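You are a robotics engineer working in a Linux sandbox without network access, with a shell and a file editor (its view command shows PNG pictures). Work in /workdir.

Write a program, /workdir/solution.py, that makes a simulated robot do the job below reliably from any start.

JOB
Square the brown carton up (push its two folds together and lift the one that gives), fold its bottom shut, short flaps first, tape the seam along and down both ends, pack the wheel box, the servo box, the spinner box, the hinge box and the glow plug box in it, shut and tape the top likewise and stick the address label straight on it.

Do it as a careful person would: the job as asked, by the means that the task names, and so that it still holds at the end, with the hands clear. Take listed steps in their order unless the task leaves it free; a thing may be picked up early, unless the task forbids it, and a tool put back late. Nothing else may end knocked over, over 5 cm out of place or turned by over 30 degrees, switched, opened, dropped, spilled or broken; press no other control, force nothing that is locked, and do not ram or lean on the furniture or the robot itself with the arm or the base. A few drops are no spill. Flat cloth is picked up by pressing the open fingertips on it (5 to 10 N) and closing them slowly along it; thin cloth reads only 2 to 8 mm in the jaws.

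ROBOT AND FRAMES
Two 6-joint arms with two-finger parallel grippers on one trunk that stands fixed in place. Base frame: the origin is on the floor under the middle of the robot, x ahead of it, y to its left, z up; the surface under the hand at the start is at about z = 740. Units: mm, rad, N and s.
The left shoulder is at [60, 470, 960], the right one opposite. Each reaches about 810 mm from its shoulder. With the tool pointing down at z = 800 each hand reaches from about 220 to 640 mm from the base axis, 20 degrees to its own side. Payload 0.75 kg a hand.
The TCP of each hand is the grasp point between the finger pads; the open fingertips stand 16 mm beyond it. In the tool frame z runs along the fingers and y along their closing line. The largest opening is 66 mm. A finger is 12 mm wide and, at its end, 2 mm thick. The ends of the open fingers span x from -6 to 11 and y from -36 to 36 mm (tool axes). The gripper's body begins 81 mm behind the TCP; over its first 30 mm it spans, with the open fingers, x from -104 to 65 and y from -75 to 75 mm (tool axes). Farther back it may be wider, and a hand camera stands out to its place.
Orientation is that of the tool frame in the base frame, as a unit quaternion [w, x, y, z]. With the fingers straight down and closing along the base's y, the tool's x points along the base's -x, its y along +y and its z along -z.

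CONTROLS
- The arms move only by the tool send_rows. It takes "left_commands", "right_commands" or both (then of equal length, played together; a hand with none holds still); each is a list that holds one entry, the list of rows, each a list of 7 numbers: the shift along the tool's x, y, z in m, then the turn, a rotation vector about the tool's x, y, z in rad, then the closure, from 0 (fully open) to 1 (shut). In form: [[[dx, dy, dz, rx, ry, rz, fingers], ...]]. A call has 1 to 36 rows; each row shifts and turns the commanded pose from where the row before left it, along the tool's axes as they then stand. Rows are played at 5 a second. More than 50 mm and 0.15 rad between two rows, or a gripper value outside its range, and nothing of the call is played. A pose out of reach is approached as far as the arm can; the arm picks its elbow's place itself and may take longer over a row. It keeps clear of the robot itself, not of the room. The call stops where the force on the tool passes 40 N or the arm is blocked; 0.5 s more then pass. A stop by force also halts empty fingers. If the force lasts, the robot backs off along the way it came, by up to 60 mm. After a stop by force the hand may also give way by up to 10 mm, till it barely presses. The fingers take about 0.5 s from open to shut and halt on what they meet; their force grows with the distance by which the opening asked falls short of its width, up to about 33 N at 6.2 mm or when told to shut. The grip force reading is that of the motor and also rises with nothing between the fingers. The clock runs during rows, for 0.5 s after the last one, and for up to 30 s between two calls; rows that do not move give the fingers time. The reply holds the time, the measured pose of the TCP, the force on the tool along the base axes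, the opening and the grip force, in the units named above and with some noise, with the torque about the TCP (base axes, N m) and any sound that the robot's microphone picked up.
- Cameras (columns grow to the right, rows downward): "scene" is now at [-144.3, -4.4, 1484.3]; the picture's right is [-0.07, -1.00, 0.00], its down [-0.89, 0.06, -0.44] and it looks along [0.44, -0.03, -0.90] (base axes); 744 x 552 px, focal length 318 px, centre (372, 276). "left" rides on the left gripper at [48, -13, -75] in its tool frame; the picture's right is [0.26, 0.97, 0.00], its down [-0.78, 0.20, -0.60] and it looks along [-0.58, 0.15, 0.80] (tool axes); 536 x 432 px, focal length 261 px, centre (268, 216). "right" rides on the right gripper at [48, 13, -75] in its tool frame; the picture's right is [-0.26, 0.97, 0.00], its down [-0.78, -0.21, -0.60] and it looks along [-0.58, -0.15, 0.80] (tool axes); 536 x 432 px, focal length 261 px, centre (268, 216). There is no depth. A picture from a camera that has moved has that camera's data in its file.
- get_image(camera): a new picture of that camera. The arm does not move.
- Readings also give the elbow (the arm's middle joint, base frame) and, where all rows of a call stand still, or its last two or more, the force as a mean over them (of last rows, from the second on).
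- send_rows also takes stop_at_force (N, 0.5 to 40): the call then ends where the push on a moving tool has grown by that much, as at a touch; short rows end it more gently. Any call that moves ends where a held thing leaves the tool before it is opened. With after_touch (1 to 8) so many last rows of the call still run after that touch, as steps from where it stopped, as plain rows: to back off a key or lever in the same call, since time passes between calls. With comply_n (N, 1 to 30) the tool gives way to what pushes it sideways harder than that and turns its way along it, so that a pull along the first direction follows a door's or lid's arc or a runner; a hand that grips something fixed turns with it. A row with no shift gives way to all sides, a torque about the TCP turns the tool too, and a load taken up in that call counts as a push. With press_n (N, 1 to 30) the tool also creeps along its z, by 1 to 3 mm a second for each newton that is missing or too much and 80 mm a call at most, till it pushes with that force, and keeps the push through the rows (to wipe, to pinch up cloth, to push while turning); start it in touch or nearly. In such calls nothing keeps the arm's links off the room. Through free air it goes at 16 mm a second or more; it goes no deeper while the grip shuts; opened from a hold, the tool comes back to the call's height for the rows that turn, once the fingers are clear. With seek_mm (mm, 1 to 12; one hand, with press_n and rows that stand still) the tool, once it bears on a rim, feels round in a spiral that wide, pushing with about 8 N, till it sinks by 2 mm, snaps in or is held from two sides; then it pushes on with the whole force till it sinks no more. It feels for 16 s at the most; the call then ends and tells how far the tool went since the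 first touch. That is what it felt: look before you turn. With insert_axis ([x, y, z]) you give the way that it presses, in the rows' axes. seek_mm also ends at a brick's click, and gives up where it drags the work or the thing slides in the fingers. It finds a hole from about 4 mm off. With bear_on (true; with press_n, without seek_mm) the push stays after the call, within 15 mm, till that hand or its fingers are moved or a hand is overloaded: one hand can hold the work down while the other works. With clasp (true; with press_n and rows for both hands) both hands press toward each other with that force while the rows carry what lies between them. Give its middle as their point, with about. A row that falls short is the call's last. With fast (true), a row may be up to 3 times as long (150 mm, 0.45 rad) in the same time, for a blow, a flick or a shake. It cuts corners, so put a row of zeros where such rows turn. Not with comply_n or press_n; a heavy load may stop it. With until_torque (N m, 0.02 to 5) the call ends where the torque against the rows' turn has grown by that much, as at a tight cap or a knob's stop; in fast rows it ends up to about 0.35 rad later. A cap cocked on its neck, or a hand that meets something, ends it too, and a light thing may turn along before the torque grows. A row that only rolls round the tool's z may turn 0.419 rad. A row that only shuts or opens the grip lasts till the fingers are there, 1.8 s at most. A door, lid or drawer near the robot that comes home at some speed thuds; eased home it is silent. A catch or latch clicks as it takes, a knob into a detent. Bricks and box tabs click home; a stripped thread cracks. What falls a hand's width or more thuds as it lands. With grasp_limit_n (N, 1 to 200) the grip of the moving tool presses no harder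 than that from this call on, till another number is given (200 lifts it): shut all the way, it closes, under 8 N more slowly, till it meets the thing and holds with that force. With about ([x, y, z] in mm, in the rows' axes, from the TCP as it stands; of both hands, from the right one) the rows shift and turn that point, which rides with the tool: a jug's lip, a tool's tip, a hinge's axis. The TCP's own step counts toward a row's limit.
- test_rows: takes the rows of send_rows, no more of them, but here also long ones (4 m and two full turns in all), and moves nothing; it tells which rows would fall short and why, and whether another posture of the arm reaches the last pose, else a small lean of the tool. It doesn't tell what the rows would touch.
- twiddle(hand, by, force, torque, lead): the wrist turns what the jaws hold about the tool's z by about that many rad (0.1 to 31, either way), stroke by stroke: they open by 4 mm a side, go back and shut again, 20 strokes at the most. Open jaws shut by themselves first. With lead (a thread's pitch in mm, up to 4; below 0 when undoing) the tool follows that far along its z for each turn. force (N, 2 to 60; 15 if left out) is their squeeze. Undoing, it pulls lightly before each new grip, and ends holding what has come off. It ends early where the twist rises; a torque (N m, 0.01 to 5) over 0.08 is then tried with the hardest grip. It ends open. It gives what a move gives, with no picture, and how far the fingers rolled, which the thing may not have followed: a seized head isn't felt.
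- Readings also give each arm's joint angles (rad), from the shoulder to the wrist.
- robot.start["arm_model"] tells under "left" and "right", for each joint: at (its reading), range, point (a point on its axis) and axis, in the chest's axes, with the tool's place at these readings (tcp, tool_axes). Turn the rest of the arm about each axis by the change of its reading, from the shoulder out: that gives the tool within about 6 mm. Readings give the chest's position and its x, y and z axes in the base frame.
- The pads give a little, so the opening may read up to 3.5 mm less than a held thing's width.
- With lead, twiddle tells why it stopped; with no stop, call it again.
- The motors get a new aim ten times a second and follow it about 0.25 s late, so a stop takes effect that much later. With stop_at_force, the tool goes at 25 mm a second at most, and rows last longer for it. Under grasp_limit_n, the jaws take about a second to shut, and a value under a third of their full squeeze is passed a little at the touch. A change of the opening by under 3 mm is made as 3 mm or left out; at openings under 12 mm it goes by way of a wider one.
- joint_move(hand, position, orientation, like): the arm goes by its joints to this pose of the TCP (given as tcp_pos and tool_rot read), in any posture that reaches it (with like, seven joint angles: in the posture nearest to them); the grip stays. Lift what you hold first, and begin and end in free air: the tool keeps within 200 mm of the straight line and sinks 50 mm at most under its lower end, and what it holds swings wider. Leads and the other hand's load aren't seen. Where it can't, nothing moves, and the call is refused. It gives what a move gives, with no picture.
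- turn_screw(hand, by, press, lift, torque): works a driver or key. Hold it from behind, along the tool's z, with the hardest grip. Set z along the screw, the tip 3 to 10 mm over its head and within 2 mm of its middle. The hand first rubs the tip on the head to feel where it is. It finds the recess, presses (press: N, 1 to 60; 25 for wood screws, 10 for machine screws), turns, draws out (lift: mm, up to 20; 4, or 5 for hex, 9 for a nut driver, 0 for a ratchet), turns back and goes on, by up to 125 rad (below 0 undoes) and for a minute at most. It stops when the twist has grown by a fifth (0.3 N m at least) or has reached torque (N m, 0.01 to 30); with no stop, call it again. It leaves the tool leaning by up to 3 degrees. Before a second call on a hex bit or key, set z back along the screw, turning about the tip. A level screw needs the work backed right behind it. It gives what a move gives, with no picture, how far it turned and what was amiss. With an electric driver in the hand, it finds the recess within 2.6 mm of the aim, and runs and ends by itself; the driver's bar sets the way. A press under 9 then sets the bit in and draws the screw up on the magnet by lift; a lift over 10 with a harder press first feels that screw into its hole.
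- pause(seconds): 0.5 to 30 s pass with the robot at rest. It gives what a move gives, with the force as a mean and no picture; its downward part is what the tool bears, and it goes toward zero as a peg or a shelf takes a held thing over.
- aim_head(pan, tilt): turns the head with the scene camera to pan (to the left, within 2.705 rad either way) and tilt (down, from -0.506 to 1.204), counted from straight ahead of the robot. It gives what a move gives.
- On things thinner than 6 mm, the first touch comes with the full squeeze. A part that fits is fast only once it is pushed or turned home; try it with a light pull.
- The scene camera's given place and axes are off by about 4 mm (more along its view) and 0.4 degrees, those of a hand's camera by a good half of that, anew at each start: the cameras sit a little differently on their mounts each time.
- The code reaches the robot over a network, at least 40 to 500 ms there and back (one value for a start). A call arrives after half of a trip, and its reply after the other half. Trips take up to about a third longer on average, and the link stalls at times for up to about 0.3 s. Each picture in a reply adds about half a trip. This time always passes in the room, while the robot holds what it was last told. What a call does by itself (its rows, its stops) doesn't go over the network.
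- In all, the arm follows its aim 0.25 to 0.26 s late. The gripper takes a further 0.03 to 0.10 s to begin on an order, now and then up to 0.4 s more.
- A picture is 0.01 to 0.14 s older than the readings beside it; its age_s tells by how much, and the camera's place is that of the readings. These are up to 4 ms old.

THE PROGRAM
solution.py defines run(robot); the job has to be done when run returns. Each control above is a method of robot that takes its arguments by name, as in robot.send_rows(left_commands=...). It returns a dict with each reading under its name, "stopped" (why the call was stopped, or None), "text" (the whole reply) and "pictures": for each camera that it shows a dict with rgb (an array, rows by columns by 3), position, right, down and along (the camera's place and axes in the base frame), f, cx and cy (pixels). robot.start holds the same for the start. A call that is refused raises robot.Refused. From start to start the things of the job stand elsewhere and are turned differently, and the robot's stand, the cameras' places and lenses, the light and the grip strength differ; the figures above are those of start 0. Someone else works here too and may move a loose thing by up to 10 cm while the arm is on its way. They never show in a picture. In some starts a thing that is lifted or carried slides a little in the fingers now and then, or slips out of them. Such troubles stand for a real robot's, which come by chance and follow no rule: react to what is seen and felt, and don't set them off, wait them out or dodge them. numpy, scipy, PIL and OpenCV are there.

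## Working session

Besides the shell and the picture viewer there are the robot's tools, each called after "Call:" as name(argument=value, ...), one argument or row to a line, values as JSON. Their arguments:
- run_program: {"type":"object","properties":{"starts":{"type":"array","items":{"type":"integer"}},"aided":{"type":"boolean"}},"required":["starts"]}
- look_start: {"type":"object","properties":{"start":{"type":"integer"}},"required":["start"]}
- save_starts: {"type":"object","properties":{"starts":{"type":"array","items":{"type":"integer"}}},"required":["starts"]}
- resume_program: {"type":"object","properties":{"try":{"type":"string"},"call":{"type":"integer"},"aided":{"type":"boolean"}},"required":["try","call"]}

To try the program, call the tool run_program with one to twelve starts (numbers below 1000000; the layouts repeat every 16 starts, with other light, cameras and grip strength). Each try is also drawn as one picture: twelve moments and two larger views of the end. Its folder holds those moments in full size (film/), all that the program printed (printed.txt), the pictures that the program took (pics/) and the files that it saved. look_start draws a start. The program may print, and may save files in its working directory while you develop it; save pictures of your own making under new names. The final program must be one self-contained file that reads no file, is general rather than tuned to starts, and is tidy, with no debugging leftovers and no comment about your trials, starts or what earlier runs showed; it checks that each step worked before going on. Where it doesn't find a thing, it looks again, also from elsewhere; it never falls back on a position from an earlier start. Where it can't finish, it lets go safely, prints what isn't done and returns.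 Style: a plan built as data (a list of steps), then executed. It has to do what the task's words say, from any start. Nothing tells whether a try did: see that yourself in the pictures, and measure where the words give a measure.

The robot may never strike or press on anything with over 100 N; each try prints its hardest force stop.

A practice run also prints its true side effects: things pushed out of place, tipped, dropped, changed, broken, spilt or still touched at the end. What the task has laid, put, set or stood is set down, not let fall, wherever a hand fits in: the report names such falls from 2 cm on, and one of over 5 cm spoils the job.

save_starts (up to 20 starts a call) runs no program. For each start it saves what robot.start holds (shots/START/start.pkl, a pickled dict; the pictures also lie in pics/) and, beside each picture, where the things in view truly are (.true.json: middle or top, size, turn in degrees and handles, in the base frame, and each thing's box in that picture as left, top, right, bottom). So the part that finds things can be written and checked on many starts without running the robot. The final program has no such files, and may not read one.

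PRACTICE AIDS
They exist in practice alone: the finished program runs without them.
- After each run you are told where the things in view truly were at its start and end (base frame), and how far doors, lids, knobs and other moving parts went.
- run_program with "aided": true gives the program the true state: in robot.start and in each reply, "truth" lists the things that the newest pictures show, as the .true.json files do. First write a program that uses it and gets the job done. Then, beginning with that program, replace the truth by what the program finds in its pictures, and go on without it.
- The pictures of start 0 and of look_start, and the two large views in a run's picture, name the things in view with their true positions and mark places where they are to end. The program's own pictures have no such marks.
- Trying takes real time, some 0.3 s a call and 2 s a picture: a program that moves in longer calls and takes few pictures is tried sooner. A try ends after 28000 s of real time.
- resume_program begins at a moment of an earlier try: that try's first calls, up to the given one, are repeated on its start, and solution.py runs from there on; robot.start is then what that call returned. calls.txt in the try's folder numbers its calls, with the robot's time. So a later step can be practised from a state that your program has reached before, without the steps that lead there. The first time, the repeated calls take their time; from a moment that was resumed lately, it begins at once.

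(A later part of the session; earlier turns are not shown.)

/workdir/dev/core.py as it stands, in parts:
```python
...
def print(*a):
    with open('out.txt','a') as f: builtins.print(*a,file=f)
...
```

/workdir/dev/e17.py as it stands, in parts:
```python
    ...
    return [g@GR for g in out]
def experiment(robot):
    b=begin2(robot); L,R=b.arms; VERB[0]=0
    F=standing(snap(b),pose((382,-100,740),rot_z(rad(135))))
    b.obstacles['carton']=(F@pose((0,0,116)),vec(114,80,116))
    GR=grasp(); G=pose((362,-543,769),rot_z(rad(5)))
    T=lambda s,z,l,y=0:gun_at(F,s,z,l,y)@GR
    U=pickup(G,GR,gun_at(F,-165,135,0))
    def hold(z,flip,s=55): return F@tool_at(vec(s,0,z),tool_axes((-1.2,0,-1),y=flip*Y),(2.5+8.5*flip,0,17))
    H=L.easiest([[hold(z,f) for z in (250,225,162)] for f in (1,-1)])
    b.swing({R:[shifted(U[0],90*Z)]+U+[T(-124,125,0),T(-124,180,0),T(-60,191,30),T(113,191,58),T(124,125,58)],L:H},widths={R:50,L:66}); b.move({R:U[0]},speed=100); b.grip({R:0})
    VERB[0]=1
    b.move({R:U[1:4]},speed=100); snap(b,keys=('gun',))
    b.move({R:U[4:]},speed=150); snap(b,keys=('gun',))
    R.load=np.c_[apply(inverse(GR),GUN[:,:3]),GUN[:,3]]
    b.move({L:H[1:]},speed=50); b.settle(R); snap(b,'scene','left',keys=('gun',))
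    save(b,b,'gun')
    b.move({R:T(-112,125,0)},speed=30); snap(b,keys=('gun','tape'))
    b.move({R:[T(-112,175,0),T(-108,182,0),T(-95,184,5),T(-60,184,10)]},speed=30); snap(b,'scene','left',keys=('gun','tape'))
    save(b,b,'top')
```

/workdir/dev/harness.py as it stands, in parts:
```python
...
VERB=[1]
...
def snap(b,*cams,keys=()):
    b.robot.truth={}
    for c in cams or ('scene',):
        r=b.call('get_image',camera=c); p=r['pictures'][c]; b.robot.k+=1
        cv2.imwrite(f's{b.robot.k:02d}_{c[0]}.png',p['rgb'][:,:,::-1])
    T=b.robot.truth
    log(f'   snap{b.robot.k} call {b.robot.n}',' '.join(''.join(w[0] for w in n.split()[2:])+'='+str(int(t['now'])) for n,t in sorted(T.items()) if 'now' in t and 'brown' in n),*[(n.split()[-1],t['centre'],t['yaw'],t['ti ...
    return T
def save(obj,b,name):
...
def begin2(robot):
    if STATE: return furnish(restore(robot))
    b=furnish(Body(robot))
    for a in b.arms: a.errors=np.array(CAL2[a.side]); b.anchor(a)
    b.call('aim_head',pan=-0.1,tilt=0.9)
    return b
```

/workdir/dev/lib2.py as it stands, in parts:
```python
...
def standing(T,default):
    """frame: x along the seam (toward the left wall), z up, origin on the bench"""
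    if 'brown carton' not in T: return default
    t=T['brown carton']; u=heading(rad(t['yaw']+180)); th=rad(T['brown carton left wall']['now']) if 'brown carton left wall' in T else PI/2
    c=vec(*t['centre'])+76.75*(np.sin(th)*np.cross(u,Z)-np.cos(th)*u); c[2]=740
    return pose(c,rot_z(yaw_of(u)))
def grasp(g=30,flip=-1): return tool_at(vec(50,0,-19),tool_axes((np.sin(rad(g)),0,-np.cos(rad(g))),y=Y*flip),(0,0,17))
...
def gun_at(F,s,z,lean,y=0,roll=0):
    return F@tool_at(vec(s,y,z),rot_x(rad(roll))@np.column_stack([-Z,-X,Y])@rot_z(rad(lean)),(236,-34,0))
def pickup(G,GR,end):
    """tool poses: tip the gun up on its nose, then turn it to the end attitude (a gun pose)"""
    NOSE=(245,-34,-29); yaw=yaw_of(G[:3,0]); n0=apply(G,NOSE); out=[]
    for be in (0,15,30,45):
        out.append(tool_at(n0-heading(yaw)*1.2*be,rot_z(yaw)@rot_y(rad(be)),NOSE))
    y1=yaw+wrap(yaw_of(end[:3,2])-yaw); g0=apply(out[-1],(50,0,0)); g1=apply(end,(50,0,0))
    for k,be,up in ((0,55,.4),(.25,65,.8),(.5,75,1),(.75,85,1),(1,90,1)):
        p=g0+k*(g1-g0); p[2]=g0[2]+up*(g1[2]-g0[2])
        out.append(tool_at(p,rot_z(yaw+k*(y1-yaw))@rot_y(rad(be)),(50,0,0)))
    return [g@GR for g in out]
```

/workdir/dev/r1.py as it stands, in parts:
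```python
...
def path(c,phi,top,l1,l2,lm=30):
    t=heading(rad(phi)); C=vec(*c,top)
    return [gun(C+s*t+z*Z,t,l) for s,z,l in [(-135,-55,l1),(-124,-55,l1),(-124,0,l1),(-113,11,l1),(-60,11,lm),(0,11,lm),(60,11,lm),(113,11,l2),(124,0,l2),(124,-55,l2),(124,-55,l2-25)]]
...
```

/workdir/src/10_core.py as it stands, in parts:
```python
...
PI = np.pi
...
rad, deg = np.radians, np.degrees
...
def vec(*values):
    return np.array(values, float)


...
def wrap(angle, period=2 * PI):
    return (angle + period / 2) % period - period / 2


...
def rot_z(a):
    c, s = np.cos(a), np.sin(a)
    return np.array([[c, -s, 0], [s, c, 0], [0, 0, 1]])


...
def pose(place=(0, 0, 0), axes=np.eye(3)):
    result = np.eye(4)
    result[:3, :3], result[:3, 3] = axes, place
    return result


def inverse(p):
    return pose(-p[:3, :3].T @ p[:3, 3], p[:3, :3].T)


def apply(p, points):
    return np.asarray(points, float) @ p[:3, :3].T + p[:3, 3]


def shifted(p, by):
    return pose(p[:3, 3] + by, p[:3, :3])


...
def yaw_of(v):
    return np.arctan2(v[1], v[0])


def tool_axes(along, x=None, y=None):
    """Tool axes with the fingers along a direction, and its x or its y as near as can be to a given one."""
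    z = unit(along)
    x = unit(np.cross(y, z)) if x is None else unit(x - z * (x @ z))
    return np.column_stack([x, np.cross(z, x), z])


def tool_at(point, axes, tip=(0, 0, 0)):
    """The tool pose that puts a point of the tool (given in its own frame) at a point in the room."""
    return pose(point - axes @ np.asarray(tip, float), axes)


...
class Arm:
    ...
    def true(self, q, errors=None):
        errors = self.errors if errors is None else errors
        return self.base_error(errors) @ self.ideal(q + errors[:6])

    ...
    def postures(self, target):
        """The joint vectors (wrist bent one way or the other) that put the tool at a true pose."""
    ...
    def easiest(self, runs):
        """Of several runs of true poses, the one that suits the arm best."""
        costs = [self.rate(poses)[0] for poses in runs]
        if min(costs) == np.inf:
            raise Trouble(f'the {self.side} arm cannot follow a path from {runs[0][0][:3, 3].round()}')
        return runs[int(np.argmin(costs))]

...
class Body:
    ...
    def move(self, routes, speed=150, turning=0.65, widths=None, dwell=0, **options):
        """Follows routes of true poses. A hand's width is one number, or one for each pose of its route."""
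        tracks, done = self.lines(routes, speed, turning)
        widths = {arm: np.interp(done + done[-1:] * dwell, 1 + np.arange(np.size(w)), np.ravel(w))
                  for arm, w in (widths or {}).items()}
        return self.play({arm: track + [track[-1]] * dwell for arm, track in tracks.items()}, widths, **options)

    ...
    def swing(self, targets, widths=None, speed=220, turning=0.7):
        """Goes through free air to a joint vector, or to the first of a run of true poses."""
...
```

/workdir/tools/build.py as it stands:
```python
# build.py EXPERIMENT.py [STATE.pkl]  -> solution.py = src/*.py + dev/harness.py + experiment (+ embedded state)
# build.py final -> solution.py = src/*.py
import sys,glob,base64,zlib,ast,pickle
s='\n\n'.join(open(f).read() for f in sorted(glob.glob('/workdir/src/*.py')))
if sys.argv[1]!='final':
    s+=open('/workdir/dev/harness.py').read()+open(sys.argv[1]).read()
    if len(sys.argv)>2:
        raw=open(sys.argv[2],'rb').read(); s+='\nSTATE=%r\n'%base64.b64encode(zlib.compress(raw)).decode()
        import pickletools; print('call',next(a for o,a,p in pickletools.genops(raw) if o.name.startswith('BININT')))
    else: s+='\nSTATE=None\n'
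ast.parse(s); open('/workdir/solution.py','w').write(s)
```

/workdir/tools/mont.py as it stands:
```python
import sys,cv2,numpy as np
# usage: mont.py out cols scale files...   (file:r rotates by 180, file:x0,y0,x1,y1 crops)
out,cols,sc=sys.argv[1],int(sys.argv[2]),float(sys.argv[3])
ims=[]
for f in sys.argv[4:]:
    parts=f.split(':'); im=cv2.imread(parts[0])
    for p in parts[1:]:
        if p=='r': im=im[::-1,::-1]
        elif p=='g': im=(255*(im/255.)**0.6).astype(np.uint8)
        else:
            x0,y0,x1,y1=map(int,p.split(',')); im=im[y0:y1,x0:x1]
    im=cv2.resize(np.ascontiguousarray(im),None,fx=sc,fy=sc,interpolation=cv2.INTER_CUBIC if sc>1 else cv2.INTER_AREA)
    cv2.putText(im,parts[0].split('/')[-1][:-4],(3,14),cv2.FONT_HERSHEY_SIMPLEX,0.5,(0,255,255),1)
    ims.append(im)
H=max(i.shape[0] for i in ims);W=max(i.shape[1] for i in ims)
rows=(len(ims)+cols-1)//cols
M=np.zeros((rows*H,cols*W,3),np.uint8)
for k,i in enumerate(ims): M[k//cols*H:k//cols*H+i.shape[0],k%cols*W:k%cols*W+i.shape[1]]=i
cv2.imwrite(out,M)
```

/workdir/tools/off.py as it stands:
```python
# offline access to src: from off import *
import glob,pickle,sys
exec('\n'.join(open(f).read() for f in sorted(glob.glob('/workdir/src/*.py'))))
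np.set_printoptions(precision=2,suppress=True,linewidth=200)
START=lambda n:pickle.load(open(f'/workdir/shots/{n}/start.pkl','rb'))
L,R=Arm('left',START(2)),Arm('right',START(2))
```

View /workdir/start0/pics/000_scene.png

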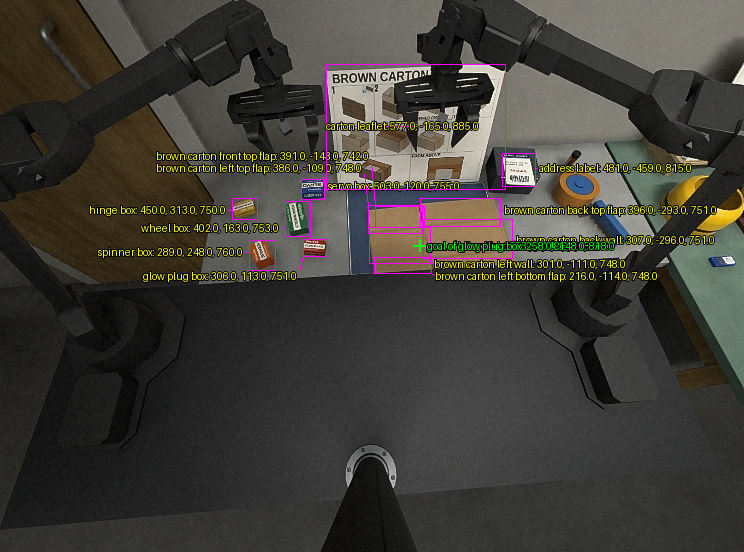

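```bash
cd /workdir && cat > dev/r4.py <<'EOF'
import sys; sys.path.insert(0,'/workdir/tools')
from geo import *
exec(open('/workdir/dev/lib2.py').read())
R.errors=np.array([0.0128, -0.00071, -0.0074, -0.0345, -0.03146, 0.02749, -6.64075, 0.21559, 0.07606, -1e-05, 0.00407, 0.00021, 1.32824, -0.99176, 0.34194, 0.00211, -0.00087, 4e-05])
F=pose((382,-100,740),rot_z(rad(135)))
GR=grasp(); G=pose((362,-543,769),rot_z(rad(5)))
T=lambda s,z,l,y=0:gun_at(F,s,z,l,y)@GR
U=pickup(G,GR,gun_at(F,-165,135,0))
P=[shifted(U[0],90*Z)]+U+[T(-124,125,0),T(-124,180,0),T(-60,191,30),T(113,191,58),T(124,125,58)]
for p in P:
    print(p[:3,3].round(),p[:3,2].round(2),*[q.round(2) for q in R.postures(p)])
EOF
python3 dev/r4.py
```

```text
[ 403. -539.  855.] [ 0.5   0.04 -0.87] [-0.32  0.03  2.42  0.8   0.31  2.03] [-0.32  0.03  2.42 -2.35 -0.25 -1.11]
[ 403. -539.  765.] [ 0.5   0.04 -0.87] [-0.32  0.36  2.45  2.25  0.27  0.55] [-0.32  0.36  2.45 -0.9  -0.21 -2.6 ]
[ 399. -540.  817.] [ 0.26  0.02 -0.97] [-0.26  0.19  2.28  0.24  0.47  2.6 ] [-0.26  0.19  2.28 -2.9  -0.41 -0.54]
[ 407. -539.  863.] [ 0.  0. -1.] [-0.21  0.2   2.01  0.04  0.96  2.83] [-0.21  0.2   2.01 -3.11 -0.9  -0.31]
[ 426. -537.  901.] [-0.26 -0.02 -0.97] [-0.16  0.34  1.67 -0.03  1.42  2.9 ] [-0.16  0.34  1.67  3.12 -1.35 -0.24]
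[ 427. -537.  968.] [-0.42 -0.04 -0.91] [-0.14  0.39  1.41 -0.06  1.81  2.9 ] [-0.14  0.39  1.41  3.08 -1.74 -0.24]
[ 451. -459. 1034.] [-0.5   0.29 -0.82] [-0.11  0.51  1.05  0.32  2.17 -2.65] [-0.11  0.51  1.05 -2.82 -2.11  0.49]
[ 476. -383. 1068.] [-0.3   0.64 -0.71] [-0.1   0.45  1.11  0.75  1.98 -1.97] [-0.1   0.45  1.11 -2.39 -1.91  1.17]
[ 502. -310. 1069.] [ 0.14  0.81 -0.57] [-0.02  0.22  1.54  1.02  1.36 -1.66] [-0.02  0.22  1.54 -2.12 -1.29  1.49]
[ 526. -238. 1070.] [ 0.61  0.61 -0.5 ] [ 0.29  0.06  1.8   1.03  0.53 -1.22] [ 0.29  0.06  1.8  -2.11 -0.47  1.92]
[ 497. -209. 1060.] [ 0.61  0.61 -0.5 ] [ 0.4   0.02  1.89  1.03  0.42 -1.18] [ 0.4   0.02  1.89 -2.11 -0.36  1.96]
[ 497. -209. 1114.] [ 0.61  0.61 -0.5 ] [ 0.4  -0.02  1.76  0.75  0.54 -0.87] [ 0.4  -0.02  1.76 -2.4  -0.48  2.27]
[ 380.  -91. 1116.] [ 0.79  0.44 -0.43] [ 1.04 -0.06  1.84 -1.02  0.6   0.61] [ 1.04 -0.06  1.84  2.13 -0.54 -2.53]
[ 201.   87. 1063.] [ 0.91  0.31 -0.26] [ 1.63  0.54  1.29 -1.33  1.29  0.64] [ 1.63  0.54  1.29  1.81 -1.23 -2.5 ]
[193.  95. 997.] [ 0.91  0.31 -0.26] [ 1.64  0.64  1.33 -1.38  1.28  0.8 ] [ 1.64  0.64  1.33  1.77 -1.22 -2.34]
```

```bash
cd /workdir && cat >> dev/r4.py <<'EOF'
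print()
qa=R.postures(U[3])[0]; qb=R.postures(U[-1])[0]
for s in np.linspace(0,1,11):
    g=R.true(qa+s*(qb-qa))@inverse(GR)
    print(g[:3,0].round(2),g[:3,1].round(2),apply(g,(245,-34,-29)).round(),apply(g,(50,0,0)).round())
EOF
python3 dev/r4.py | tail -11
```

```text
[ 0.7   0.06 -0.71] [-0.09  1.    0.  ] [ 555. -560.  740.] [ 435. -537.  898.]
[ 0.68  0.45 -0.58] [-0.48  0.87  0.12] [ 586. -443.  763.] [ 454. -497.  904.]
[ 0.5   0.76 -0.41] [-0.8   0.59  0.11] [ 585. -338.  803.] [ 469. -458.  914.]
[ 0.23  0.93 -0.28] [-0.97  0.24 -0.01] [ 558. -255.  845.] [ 482. -420.  927.]
[-0.08  0.97 -0.23] [-0.97 -0.13 -0.22] [ 516. -198.  877.] [ 492. -385.  942.]
[-0.35  0.9  -0.28] [-0.79 -0.44 -0.43] [ 473. -166.  894.] [ 499. -353.  959.]
[-0.52  0.74 -0.42] [-0.48 -0.66 -0.57] [ 441. -154.  895.] [ 506. -325.  977.]
[-0.57  0.55 -0.61] [-0.11 -0.79 -0.61] [ 429. -156.  883.] [ 512. -299.  997.]
[-0.47  0.35 -0.81] [ 0.25 -0.82 -0.51] [ 440. -166.  869.] [ 516. -276. 1017.]
[-0.27  0.17 -0.95] [ 0.54 -0.79 -0.29] [ 472. -180.  860.] [ 520. -257. 1039.]
[-0.  0. -1.] [ 0.71 -0.71 -0.  ] [ 519. -196.  866.] [ 523. -241. 1061.]
```

```bash
cd /workdir && python3 - <<'EOF'
s=open('dev/lib2.py').read()
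s=s.replace("y1=yaw+wrap(yaw_of(end[:3,2])-yaw);","y1=yaw+(yaw_of(end[:3,2])-yaw)%(2*PI);")
s=s.replace("((0,55,.4),(.25,65,.8),(.5,75,1),(.75,85,1),(1,90,1))","((0,53,.3),(.15,58,.6),(.3,65,.9),(.45,70,1),(.6,75,1),(.8,85,1),(1,90,1))")
s=s.replace("p=g0+k*(g1-g0);","p=g0+k**1.5*(g1-g0);")
open('dev/lib2.py','w').write(s)
s=open('dev/e17.py').read()
s=open('dev/lib2.py').read()+s[s.index('def experiment'):]
open('dev/e17.py','w').write(s)
EOF
python3 dev/r4.py | head -17 | cut -c1-80; python3 tools/build.py dev/e17.py runs/041_start2/state_long.pkl; python3 tools/dry.py
```

```text
[ 403. -539.  855.] [ 0.5   0.04 -0.87] [-0.32  0.03  2.42  0.8   0.31  2.03] [-
[ 403. -539.  765.] [ 0.5   0.04 -0.87] [-0.32  0.36  2.45  2.25  0.27  0.55] [-
[ 399. -540.  817.] [ 0.26  0.02 -0.97] [-0.26  0.19  2.28  0.24  0.47  2.6 ] [-
[ 407. -539.  863.] [ 0.  0. -1.] [-0.21  0.2   2.01  0.04  0.96  2.83] [-0.21  
[ 426. -537.  901.] [-0.26 -0.02 -0.97] [-0.16  0.34  1.67 -0.03  1.42  2.9 ] [-
[ 427. -537.  951.] [-0.39 -0.03 -0.92] [-0.15  0.38  1.47 -0.05  1.72  2.9 ] [-
[ 434. -524. 1001.] [-0.37 -0.29 -0.88] [-0.01  0.34  1.38 -0.26  1.84  2.44] [-
[ 447. -495. 1051.] [-0.19 -0.54 -0.82] [ 0.18  0.28  1.36 -0.5   1.84  2.02] [ 
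[ 463. -454. 1068.] [ 0.16 -0.62 -0.77] [ 0.34  0.15  1.51 -0.66  1.61  1.69] [ 
[ 481. -403. 1068.] [ 0.52 -0.48 -0.71] [ 0.45  0.02  1.72 -0.76  1.24  1.41] [ 
[ 503. -325. 1069.] [ 0.82  0.01 -0.57] [ 0.45 -0.1   1.95 -0.75  0.55  0.95] [ 
[ 526. -238. 1070.] [ 0.61  0.61 -0.5 ] [ 0.29  0.06  1.8   1.03  0.53 -1.22] [ 
[ 497. -209. 1060.] [ 0.61  0.61 -0.5 ] [ 0.4   0.02  1.89  1.03  0.42 -1.18] [ 
[ 497. -209. 1114.] [ 0.61  0.61 -0.5 ] [ 0.4  -0.02  1.76  0.75  0.54 -0.87] [ 
[ 380.  -91. 1116.] [ 0.79  0.44 -0.43] [ 1.04 -0.06  1.84 -1.02  0.6   0.61] [ 
[ 201.   87. 1063.] [ 0.91  0.31 -0.26] [ 1.63  0.54  1.29 -1.33  1.29  0.64] [ 
[193.  95. 997.] [ 0.91  0.31 -0.26] [ 1.64  0.64  1.33 -1.38  1.28  0.8 ] [ 1.6
call 100
   6s 27 r[ 403. -539.  855.] l[331. -49. 996.] 
   8s 5 r[ 403. -539.  765.] {'step': -0.36, 'rq5': 0.22}
   9s 4 r[ 403. -539.  765.] 
  12s 9 r[ 426. -537.  901.] {'step': -0.99, 'rslack': 0.16, 'rq5': 0.2}
  20s 35 r[ 526. -238. 1070.] {'step': -0.52, 'rslack': 0.15}
  22s 10 l[331. -49. 908.] 
save gun
  25s 9 r[ 488. -200. 1060.] 
  31s 26 r[ 427. -139. 1121.] 
save top
```

Call:
resume_program(
  try="041_start2",
  call=100,
  aided=true,
)

```text
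start 2: the program ran to its end; ended at 235 s after 19 calls; force stops 0; side effects: sc carton back bottom is still touched; sc carton front bottom is still touched; sc gun is still touched; picture: runs/043_start2/film.png
truly, at the start (base frame, mm): brown carton middle [420.0, -10.0, 742.0], turned -90.0 degrees; wheel box middle [407.0, 209.0, 753.0], turned 68.0 degrees; brown carton inside top [375.0, -10.0, 818.0], turned -90.0 degrees; servo box middle [318.0, 365.0, 755.0], turned -176.0 degrees; spinner box middle [278.0, 212.0, 760.0], turned 89.0 degrees; hinge box middle [498.0, 342.0, 750.0], turned -34.0 degrees; glow plug box middle [283.0, 283.0, 751.0], turned 179.0 degrees; address label middle [555.0, -375.0, 815.0], turned -90.0 degrees; brown carton front bottom flap middle [331.0, -10.0, 742.0], turned to 0.0 degrees (shut 90.0, open 0.0); brown carton left bottom flap middle [335.0, 25.0, 748.0], turned to 0.0 degrees (shut 90.0, open 0.0); brown carton back bottom flap middle [331.0, -160.0, 751.0], turned to 0.0 degrees (shut 90.0, open 0.0); brown carton left wall middle [420.0, 25.0, 748.0], turned to 2.0 degrees (shut 90.0, open 0.0); brown carton back wall middle [420.0, -160.0, 751.0], turned to 178.0 degrees (shut 90.0, open 0.0); brown carton left top flap middle [505.0, 25.0, 748.0], turned to 0.0 degrees (shut 90.0, open 0.0); brown carton front top flap middle [509.0, -10.0, 742.0], turned to 0.0 degrees (shut 90.0, open 0.0); brown carton back top flap middle [509.0, -160.0, 751.0], turned to 0.0 degrees (shut 90.0, open 0.0)
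truly, at the end (base frame, mm): brown carton middle [325.0, -153.0, 866.0], turned -45.0 degrees; wheel box middle [407.0, 212.0, 753.0], turned 68.0 degrees; brown carton inside top [379.0, -99.0, 911.0], turned -45.0 degrees; servo box middle [318.0, 365.0, 755.0], turned -176.0 degrees; spinner box middle [278.0, 212.0, 760.0], turned 89.0 degrees; glow plug box middle [283.0, 283.0, 751.0], turned 179.0 degrees; address label middle [555.0, -375.0, 815.0], turned -90.0 degrees; brown carton left bottom flap middle [328.0, -50.0, 907.0], turned to 98.9 degrees (shut 90.0, open 0.0); brown carton front bottom flap middle [352.0, -126.0, 917.0], turned to 90.5 degrees (shut 90.0, open 0.0); blue tape gun middle [442.0, -162.0, 1079.0], turned -50.0 degrees; brown carton left wall middle [302.0, -22.0, 866.0], turned to 87.6 degrees (shut 90.0, open 0.0); brown carton back bottom flap middle [411.0, -76.0, 917.0], turned to 90.4 degrees (shut 90.0, open 0.0); brown carton left top flap middle [302.0, -22.0, 781.0], turned to -0.0 degrees (shut 90.0, open 0.0); brown carton front top flap middle [326.0, -152.0, 778.0], turned to 2.2 degrees (shut 90.0, open 0.0); carton leaflet middle [627.0, -65.0, 885.0], turned -90.0 degrees; label feeder middle [581.0, -375.0, 777.0], turned -90.0 degrees
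truly, parts that move: brown carton front bottom flap turns from 90 (shut) to 0 (open) degrees: 0 at the start, 0 to 90.5 on the way, 90.5 at the end; brown carton left bottom flap turns from 90 (shut) to 0 (open) degrees: 0 at the start, 0 to 98.9 on the way, 98.9 at the end; brown carton back bottom flap turns from 90 (shut) to 0 (open) degrees: 0 at the start, 0 to 90.4 on the way, 90.4 at the end; brown carton left wall turns from 90 (shut) to 0 (open) degrees: 2 at the start, 2 to 87.7 on the way, 87.6 at the end; brown carton back wall turns from 90 (shut) to 0 (open) degrees: 178 at the start, 92.3 to 178 on the way, 92.4 at the end; brown carton left top flap turns from 90 (shut) to 0 (open) degrees: 0 at the start, 0 to 0 on the way, -0 at the end; brown carton front top flap turns from 90 (shut) to 0 (open) degrees: 0 at the start, 0 to 2.2 on the way, 2.2 at the end; brown carton back top flap turns from 90 (shut) to 0 (open) degrees: 0 at the start, 0 to 1.7 on the way, 1.7 at the end
```

```bash
cd /workdir && tools/show 250,100,640,400 3 1.3; ls runs/043_start2
```

```text
 snap1 call 101 bbf=45 btf=1 bw=92 fbf=44 ftf=1 lbf=98 lw=87 rbf=92 ('carton', [326.0, -153.0, 866.0], -45.0, 90)
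105 210s r goal [ 426. -537. 901.] err [-1.1 1.7 -4. ] 0.3 F [-6.9 1.8 -3.5] w 21.6 g 32.9 
 snap2 call 106 bbf=45 bw=92 fbf=44 lbf=98 ltf=0 lw=87 rbf=92 ('carton', [326.0, -153.0, 866.0], -45.0, 90) ('gun', [463.0, -515.0, 862.0], 5.0, 44)
107 218s r goal [ 526. -239. 1070.] err [-0.7 -1.6 -9.5] 1.2 F [-7.3 -1. -5.3] w 21.6 g 33.1 
 snap3 call 108 bbf=45 bw=92 fbf=44 lbf=98 ltf=0 lw=87 rbf=92 ('carton', [326.0, -153.0, 866.0], -45.0, 90) ('gun', [533.0, -256.0, 1005.0], -145.0, 87)
109 221s l goal [332. -50. 908.] err [-0.2 -6.7 26.2] 2.6 F [-1.1 -2.1 18.1] w 65.8 g 0.0 
110 222s r goal [ 526. -239. 1070.] err [-0.1 2. -5.6] 0.8 F [-0.7 -1.4 -7.4] w 21.6 g 33.0 
111 224s r goal [ 526. -239. 1070.] err [1.3 0.9 0.1] 0.4 F [ 5.1 2.1 -5.9] w 21.6 g 33.1 
112 225s r goal [ 526. -239. 1070.] err [ 0.6 -0.5 -1. ] 0.3 F [ 7.5 2.6 -5.1] w 21.6 g 32.8 
 snap5 call 114 bbf=90 bw=92 fbf=90 ftf=2 lbf=98 ltf=0 lw=87 rbf=92 ('carton', [325.0, -153.0, 866.0], -45.0, 90) ('gun', [534.0, -255.0, 1014.0], -130.0, 88)
== saved gun at call 114 t 224.7
115 228s r goal [ 489. -201. 1060.] err [ 3.9 -6.6 2.6] 1.4 F [10.8 0.2 -5. ] w 21.6 g 33.1 
 snap6 call 116 bbf=90 bw=92 fbf=90 ftf=2 lbf=98 ltf=0 lw=87 rbf=92 ('carton', [325.0, -153.0, 866.0], -45.0, 90) ('gun', [501.0, -224.0, 1008.0], -86.0, 88)
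 TEXT 117 ['heard: rip, rip']
117 234s r goal [ 428. -140. 1121.] err [-0.1 -0.7 8.6] 1.2 F [6. 4.2 0.6] w 21.6 g 32.7 
 snap8 call 119 bbf=90 bw=92 fbf=90 ftf=2 lbf=98 ltf=0 lw=87 rbf=92 ('carton', [325.0, -153.0, 866.0], -45.0, 90) ('gun', [442.0, -162.0, 1079.0], -50.0, 89)
== saved top at call 119 t 234.4
calls.txt
film
film.png
out.txt
pics
printed.txt
s01_s.png
s02_s.png
s03_s.png
s04_s.png
s05_l.png
s06_s.png
s07_s.png
s08_l.png
solution.py
state_gun.pkl
state_top.pkl
```

View /workdir/v/a.png

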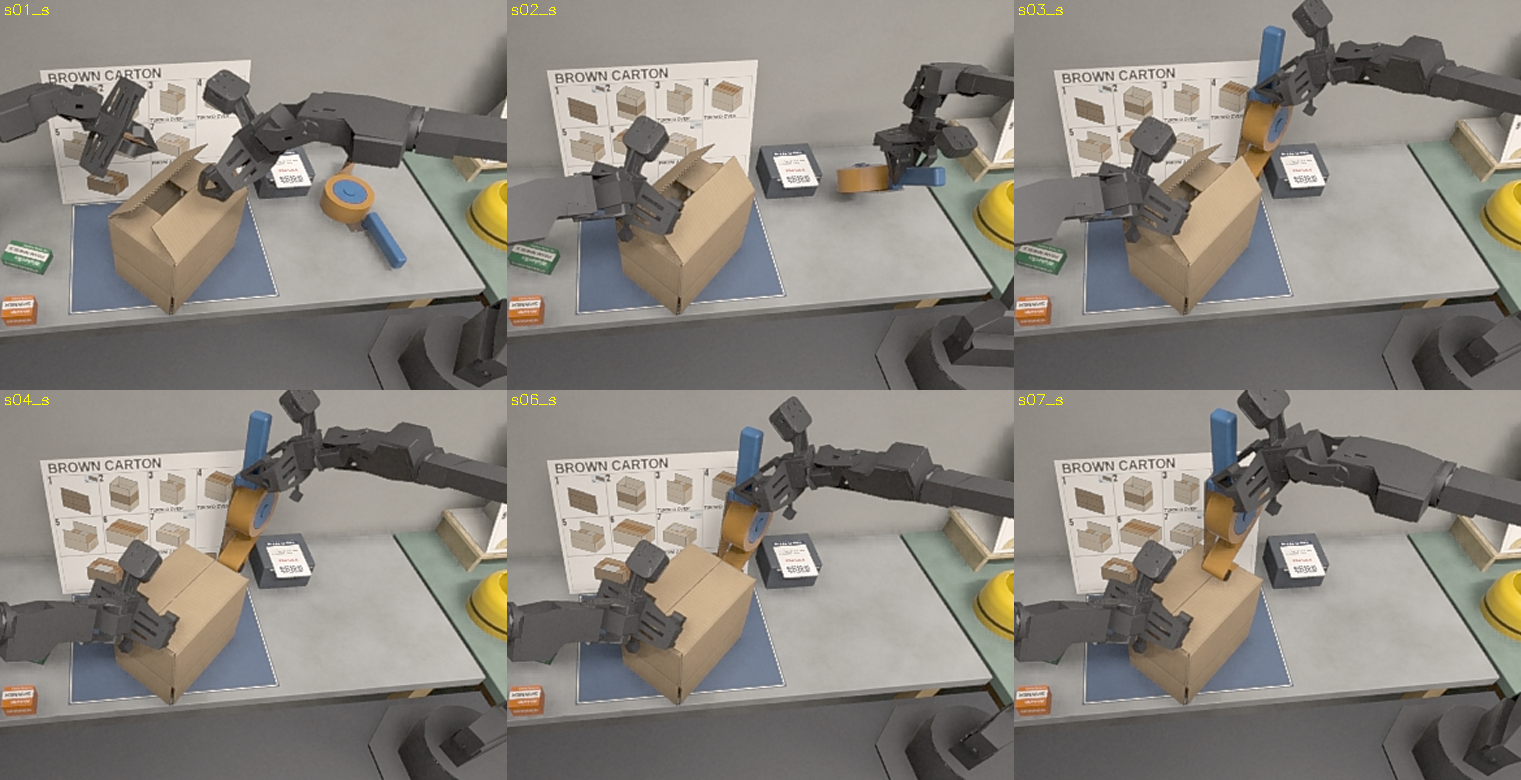

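```bash
cd /workdir; python3 tools/mont.py v/a.png 3 1.2 runs/043_start2/s05_l.png:r runs/043_start2/s08_l.png:r; python3 tools/mont.py v/b.png 1 4 runs/043_start2/s07_s.png:g:340,170,500,300; tail -25 runs/043_start2/calls.txt | cut -c1-200; ls runs/043_start2/film
```

```text
95 190.5 s send_rows
96 190.8 s get_image
97 192.1 s send_rows
98 192.3 s get_image
99 194.8 s send_rows
100 195.1 s get_image
101 195.5 s get_image
102 203.3 s send_rows
103 205.1 s send_rows
104 206.9 s send_rows
105 209.9 s send_rows
106 210.1 s get_image
107 218.0 s send_rows
108 218.2 s get_image
109 221.1 s send_rows
110 222.3 s send_rows
111 223.5 s send_rows
112 224.7 s send_rows
113 224.9 s get_image
114 225.3 s get_image
115 228.0 s send_rows
116 228.2 s get_image
117 234.4 s send_rows
118 234.6 s get_image
119 235.0 s get_image
00_195s.png
01_195s.png
02_196s.png
03_196s.png
04_207s.png
05_210s.png
06_218s.png
07_225s.png
08_228s.png
09_228s.png
10_235s.png
11_235s.png
```

View /workdir/v/a.png

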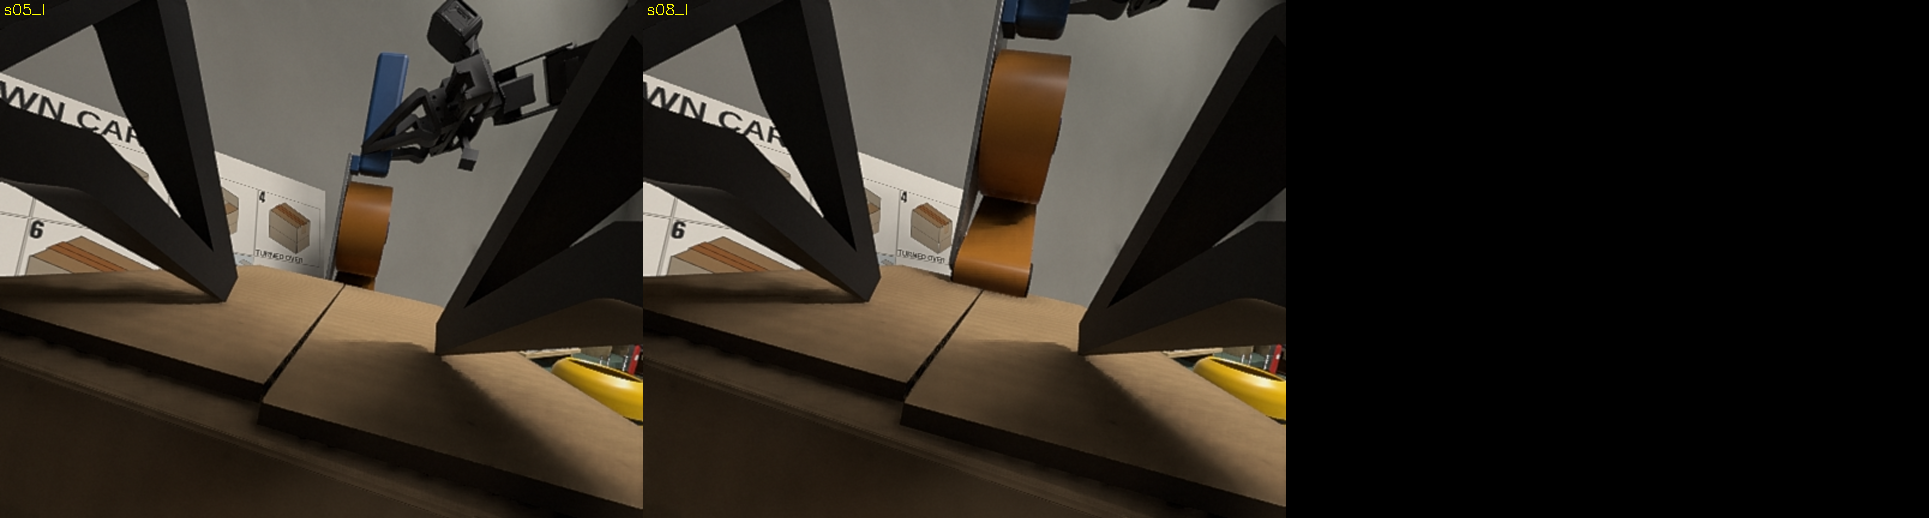

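View /workdir/v/b.png

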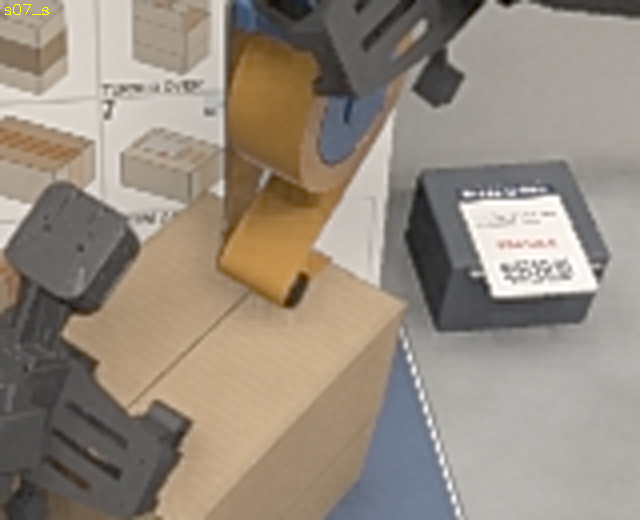

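```bash
cd /workdir && python3 - <<'EOF'
s=open('tools/build.py').read()
s=s.replace("s+=open('/workdir/dev/harness.py').read()+open(sys.argv[1]).read()","s+=open('/workdir/dev/harness.py').read()+open('/workdir/dev/lib2.py').read()+open(sys.argv[1]).read()")
open('tools/build.py','w').write(s)
EOF
cat > dev/e18.py <<'EOF'
def experiment(robot):
    b=begin2(robot); L,R=b.arms; VERB[0]=0
    F=standing(snap(b),pose((382,-100,740),rot_z(rad(135))))
    GR=grasp()
    T=lambda s,z,l,y=0:gun_at(F,s,z,l,y)@GR
    b.move({L:shifted(L.goal,vec(0,20,70))},speed=60); snap(b)
    view=tool_at(vec(330,290,900),tool_axes((-.15,-.9,-.1),x=-Z))
    view=L.easiest([[tool_at(vec(400,230,900),tool_axes((-.2,-.8,-.6),x=f*X))] for f in (1,)])
    b.swing({L:view}); VERB[0]=1
    for k in ([(0,184,20)],[(60,184,35),(100,184,55)],[(113,184,58),(119,180,58),(121,172,58)],[(121,150,58)],[(121,120,58)],[(124,120,45)],[(130,120,30)],[(150,120,30)]):
        b.move({R:[T(*p) for p in k]},speed=40); snap(b,'scene','left',keys=('gun',))
        if k[0]==(0,184,20): save(b,b,'mid')
    save(b,b,'end')
EOF
python3 tools/build.py dev/e18.py runs/043_start2/state_top.pkl; python3 tools/dry.py
```

```text
call 119
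   2s 7 l[332. -30. 978.] 
   9s 30 l[400. 230. 900.] 
  12s 12 r[ 361.  -73. 1118.] 
save mid
  18s 27 r[ 215.   73. 1063.] 
  20s 5 r[ 196.   92. 1044.] 
  21s 3 r[ 196.   92. 1022.] 
  23s 4 r[196.  92. 992.] 
  24s 6 r[ 217.   71. 1022.] 
  26s 6 r[ 245.   43. 1045.] 
  28s 3 r[ 231.   57. 1045.] 
save end
```

Call:
resume_program(
  try="043_start2",
  call=119,
  aided=true,
)

```text
start 2: the program ran to its end; ended at 272 s after 28 calls; force stops 0; side effects: sc gun is still touched; picture: runs/044_start2/film.png
truly, at the start (base frame, mm): brown carton middle [420.0, -10.0, 742.0], turned -90.0 degrees; wheel box middle [407.0, 209.0, 753.0], turned 68.0 degrees; brown carton inside top [375.0, -10.0, 818.0], turned -90.0 degrees; servo box middle [318.0, 365.0, 755.0], turned -176.0 degrees; spinner box middle [278.0, 212.0, 760.0], turned 89.0 degrees; hinge box middle [498.0, 342.0, 750.0], turned -34.0 degrees; glow plug box middle [283.0, 283.0, 751.0], turned 179.0 degrees; address label middle [555.0, -375.0, 815.0], turned -90.0 degrees; brown carton front bottom flap middle [331.0, -10.0, 742.0], turned to 0.0 degrees (shut 90.0, open 0.0); brown carton left bottom flap middle [335.0, 25.0, 748.0], turned to 0.0 degrees (shut 90.0, open 0.0); brown carton back bottom flap middle [331.0, -160.0, 751.0], turned to 0.0 degrees (shut 90.0, open 0.0); brown carton left wall middle [420.0, 25.0, 748.0], turned to 2.0 degrees (shut 90.0, open 0.0); brown carton back wall middle [420.0, -160.0, 751.0], turned to 178.0 degrees (shut 90.0, open 0.0); brown carton left top flap middle [505.0, 25.0, 748.0], turned to 0.0 degrees (shut 90.0, open 0.0); brown carton front top flap middle [509.0, -10.0, 742.0], turned to 0.0 degrees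 (shut 90.0, open 0.0); brown carton back top flap middle [509.0, -160.0, 751.0], turned to 0.0 degrees (shut 90.0, open 0.0)
truly, at the end (base frame, mm): brown carton middle [324.0, -154.0, 866.0], turned -45.0 degrees; wheel box middle [407.0, 212.0, 753.0], turned 68.0 degrees; brown carton inside top [379.0, -100.0, 911.0], turned -45.0 degrees; servo box middle [318.0, 365.0, 755.0], turned -176.0 degrees; spinner box middle [278.0, 212.0, 760.0], turned 89.0 degrees; hinge box middle [498.0, 342.0, 750.0], turned -34.0 degrees; glow plug box middle [283.0, 283.0, 751.0], turned 179.0 degrees; address label middle [555.0, -375.0, 815.0], turned -90.0 degrees; blue tape gun middle [271.0, 15.0, 1053.0], turned -54.0 degrees; brown carton left bottom flap middle [327.0, -50.0, 907.0], turned to 98.9 degrees (shut 90.0, open 0.0); brown carton left wall middle [302.0, -23.0, 866.0], turned to 87.6 degrees (shut 90.0, open 0.0); brown carton front bottom flap middle [351.0, -127.0, 917.0], turned to 90.6 degrees (shut 90.0, open 0.0); brown carton back bottom flap middle [410.0, -77.0, 917.0], turned to 90.3 degrees (shut 90.0, open 0.0); brown carton back wall middle [437.0, -50.0, 866.0], turned to 92.3 degrees (shut 90.0, open 0.0); brown carton left top flap middle [302.0, -23.0, 781.0], turned to -0.0 degrees (shut 90.0, open 0.0); brown carton back top flap middle [437.0, -50.0, 778.0], turned to 0.2 degrees (shut 90.0, open 0.0)
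truly, parts that move: brown carton front bottom flap turns from 90 (shut) to 0 (open) degrees: 0 at the start, 0 to 90.6 on the way, 90.6 at the end; brown carton left bottom flap turns from 90 (shut) to 0 (open) degrees: 0 at the start, 0 to 98.9 on the way, 98.9 at the end; brown carton back bottom flap turns from 90 (shut) to 0 (open) degrees: 0 at the start, 0 to 90.4 on the way, 90.3 at the end; brown carton left wall turns from 90 (shut) to 0 (open) degrees: 2 at the start, 2 to 87.7 on the way, 87.6 at the end; brown carton back wall turns from 90 (shut) to 0 (open) degrees: 178 at the start, 92.3 to 178 on the way, 92.3 at the end; brown carton left top flap turns from 90 (shut) to 0 (open) degrees: 0 at the start, 0 to 0 on the way, -0 at the end; brown carton front top flap turns from 90 (shut) to 0 (open) degrees: 0 at the start, 0 to 2.2 on the way, 2.2 at the end; brown carton back top flap turns from 90 (shut) to 0 (open) degrees: 0 at the start, 0 to 1.7 on the way, 0.2 at the end
```

```bash
cd /workdir && tools/show 230,130,520,380 5 1.2
```

```text
 snap1 call 120 bbf=90 bw=92 fbf=90 ftf=2 lbf=98 ltf=0 lw=87 rbf=92 ('carton', [325.0, -153.0, 866.0], -45.0, 90)
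 snap2 call 122 bbf=90 bw=92 fbf=90 lbf=98 ltf=0 lw=87 rbf=92 ('carton', [325.0, -153.0, 866.0], -45.0, 90)
 TEXT 124 ['heard: rip']
124 249s r goal [ 360. -74. 1118.] err [ 1.8 -3.2 9.2] 1.2 F [-1.4 -6.6 -3.2] w 21.6 g 32.8 
 snap4 call 126 bbf=90 bw=92 fbf=90 lbf=98 ltf=0 lw=87 rbf=92 ('carton', [325.0, -153.0, 866.0], -45.0, 90) ('gun', [382.0, -104.0, 1081.0], -49.0, 89)
== saved mid at call 126 t 249.0
 TEXT 127 ['heard: rip, rip, rip, rip']
127 256s r goal [ 215. 72. 1063.] err [ 2.3 -1.6 6.7] 0.3 F [ 0.7 -9.3 -1.2] w 21.6 g 33.4 
 snap6 call 129 bbf=90 btf=1 bw=92 fbf=90 lbf=98 ltf=0 lw=87 ('carton', [325.0, -153.0, 866.0], -45.0, 90) ('gun', [252.0, 28.0, 1052.0], -47.0, 89)
130 259s r goal [ 195. 91. 1044.] err [ 0.8 -1.5 9.1] 1.7 F [ 0.8 -8. 2.3] w 22.1 g 32.5 
 snap8 call 132 bbf=90 btf=1 bw=92 fbf=90 lbf=98 ltf=0 lw=87 ('carton', [325.0, -153.0, 866.0], -45.0, 90) ('gun', [232.0, 48.0, 1041.0], -47.0, 89)
133 261s r goal [ 195. 91. 1022.] err [-2.4 2.4 18.7] 2.4 F [-2.3 4.5 7.8] w 23.0 g 33.2 
 snap10 call 135 bbf=90 btf=1 bw=92 fbf=90 lbf=98 ltf=0 lw=87 ('carton', [325.0, -153.0, 866.0], -45.0, 90) ('gun', [229.0, 52.0, 1032.0], -47.0, 88)
136 263s r goal [195. 91. 992.] err [-0.2 1.8 17.7] 4.7 F [-0.4 3.7 8.9] w 25.8 g 32.8 
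 snap12 call 138 bbf=90 btf=1 bw=92 fbf=90 lbf=98 ltf=0 lw=87 ('carton', [325.0, -153.0, 866.0], -45.0, 90) ('gun', [230.0, 51.0, 1012.0], -50.0, 80)
139 266s r goal [ 217. 70. 1022.] err [ 0.7 0.9 21.9] 4.4 F [-1.8 8.6 7.5] w 26.6 g 32.7 
 snap14 call 141 bbf=90 btf=1 bw=92 fbf=90 lbf=98 ltf=0 lw=87 ('carton', [325.0, -153.0, 866.0], -45.0, 90) ('gun', [252.0, 29.0, 1035.0], -52.0, 78)
142 269s r goal [ 245. 42. 1045.] err [ 1.6 0.6 31.1] 5.2 F [-0.7 8. 12.2] w 27.4 g 33.2 
 snap16 call 144 bbf=90 btf=1 bw=92 fbf=90 lbf=98 ltf=0 lw=87 ('carton', [325.0, -153.0, 866.0], -45.0, 90) ('gun', [279.0, 3.0, 1057.0], -53.0, 77)
145 271s r goal [ 231. 56. 1045.] err [ 7.6 -1. 24.8] 5.4 F [ 2. -6.3 8.8] w 28.3 g 33.7 
 snap18 call 147 bbf=90 btf=0 bw=92 fbf=90 lbf=98 ltf=0 lw=87 ('carton', [324.0, -154.0, 866.0], -45.0, 90) ('gun', [271.0, 15.0, 1053.0], -54.0, 75)
== saved end at call 147 t 270.7
```

View /workdir/v/a.png

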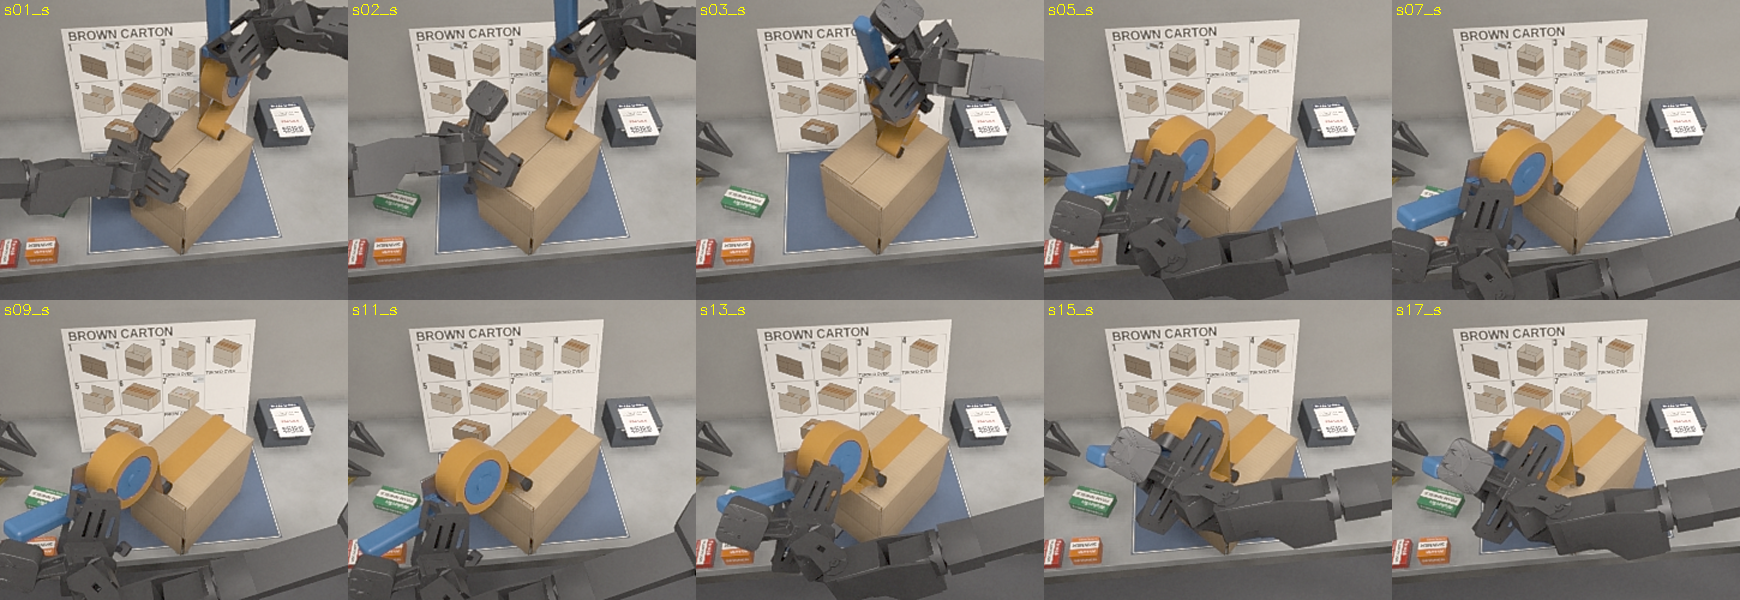

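```bash
cd /workdir && D=runs/044_start2; python3 tools/mont.py v/a.png 4 0.8 $D/s04_l.png:r $D/s06_l.png:r $D/s08_l.png:r $D/s10_l.png:r $D/s12_l.png:r $D/s14_l.png:r $D/s16_l.png:r $D/s18_l.png:r
```

```text
(no output)
```

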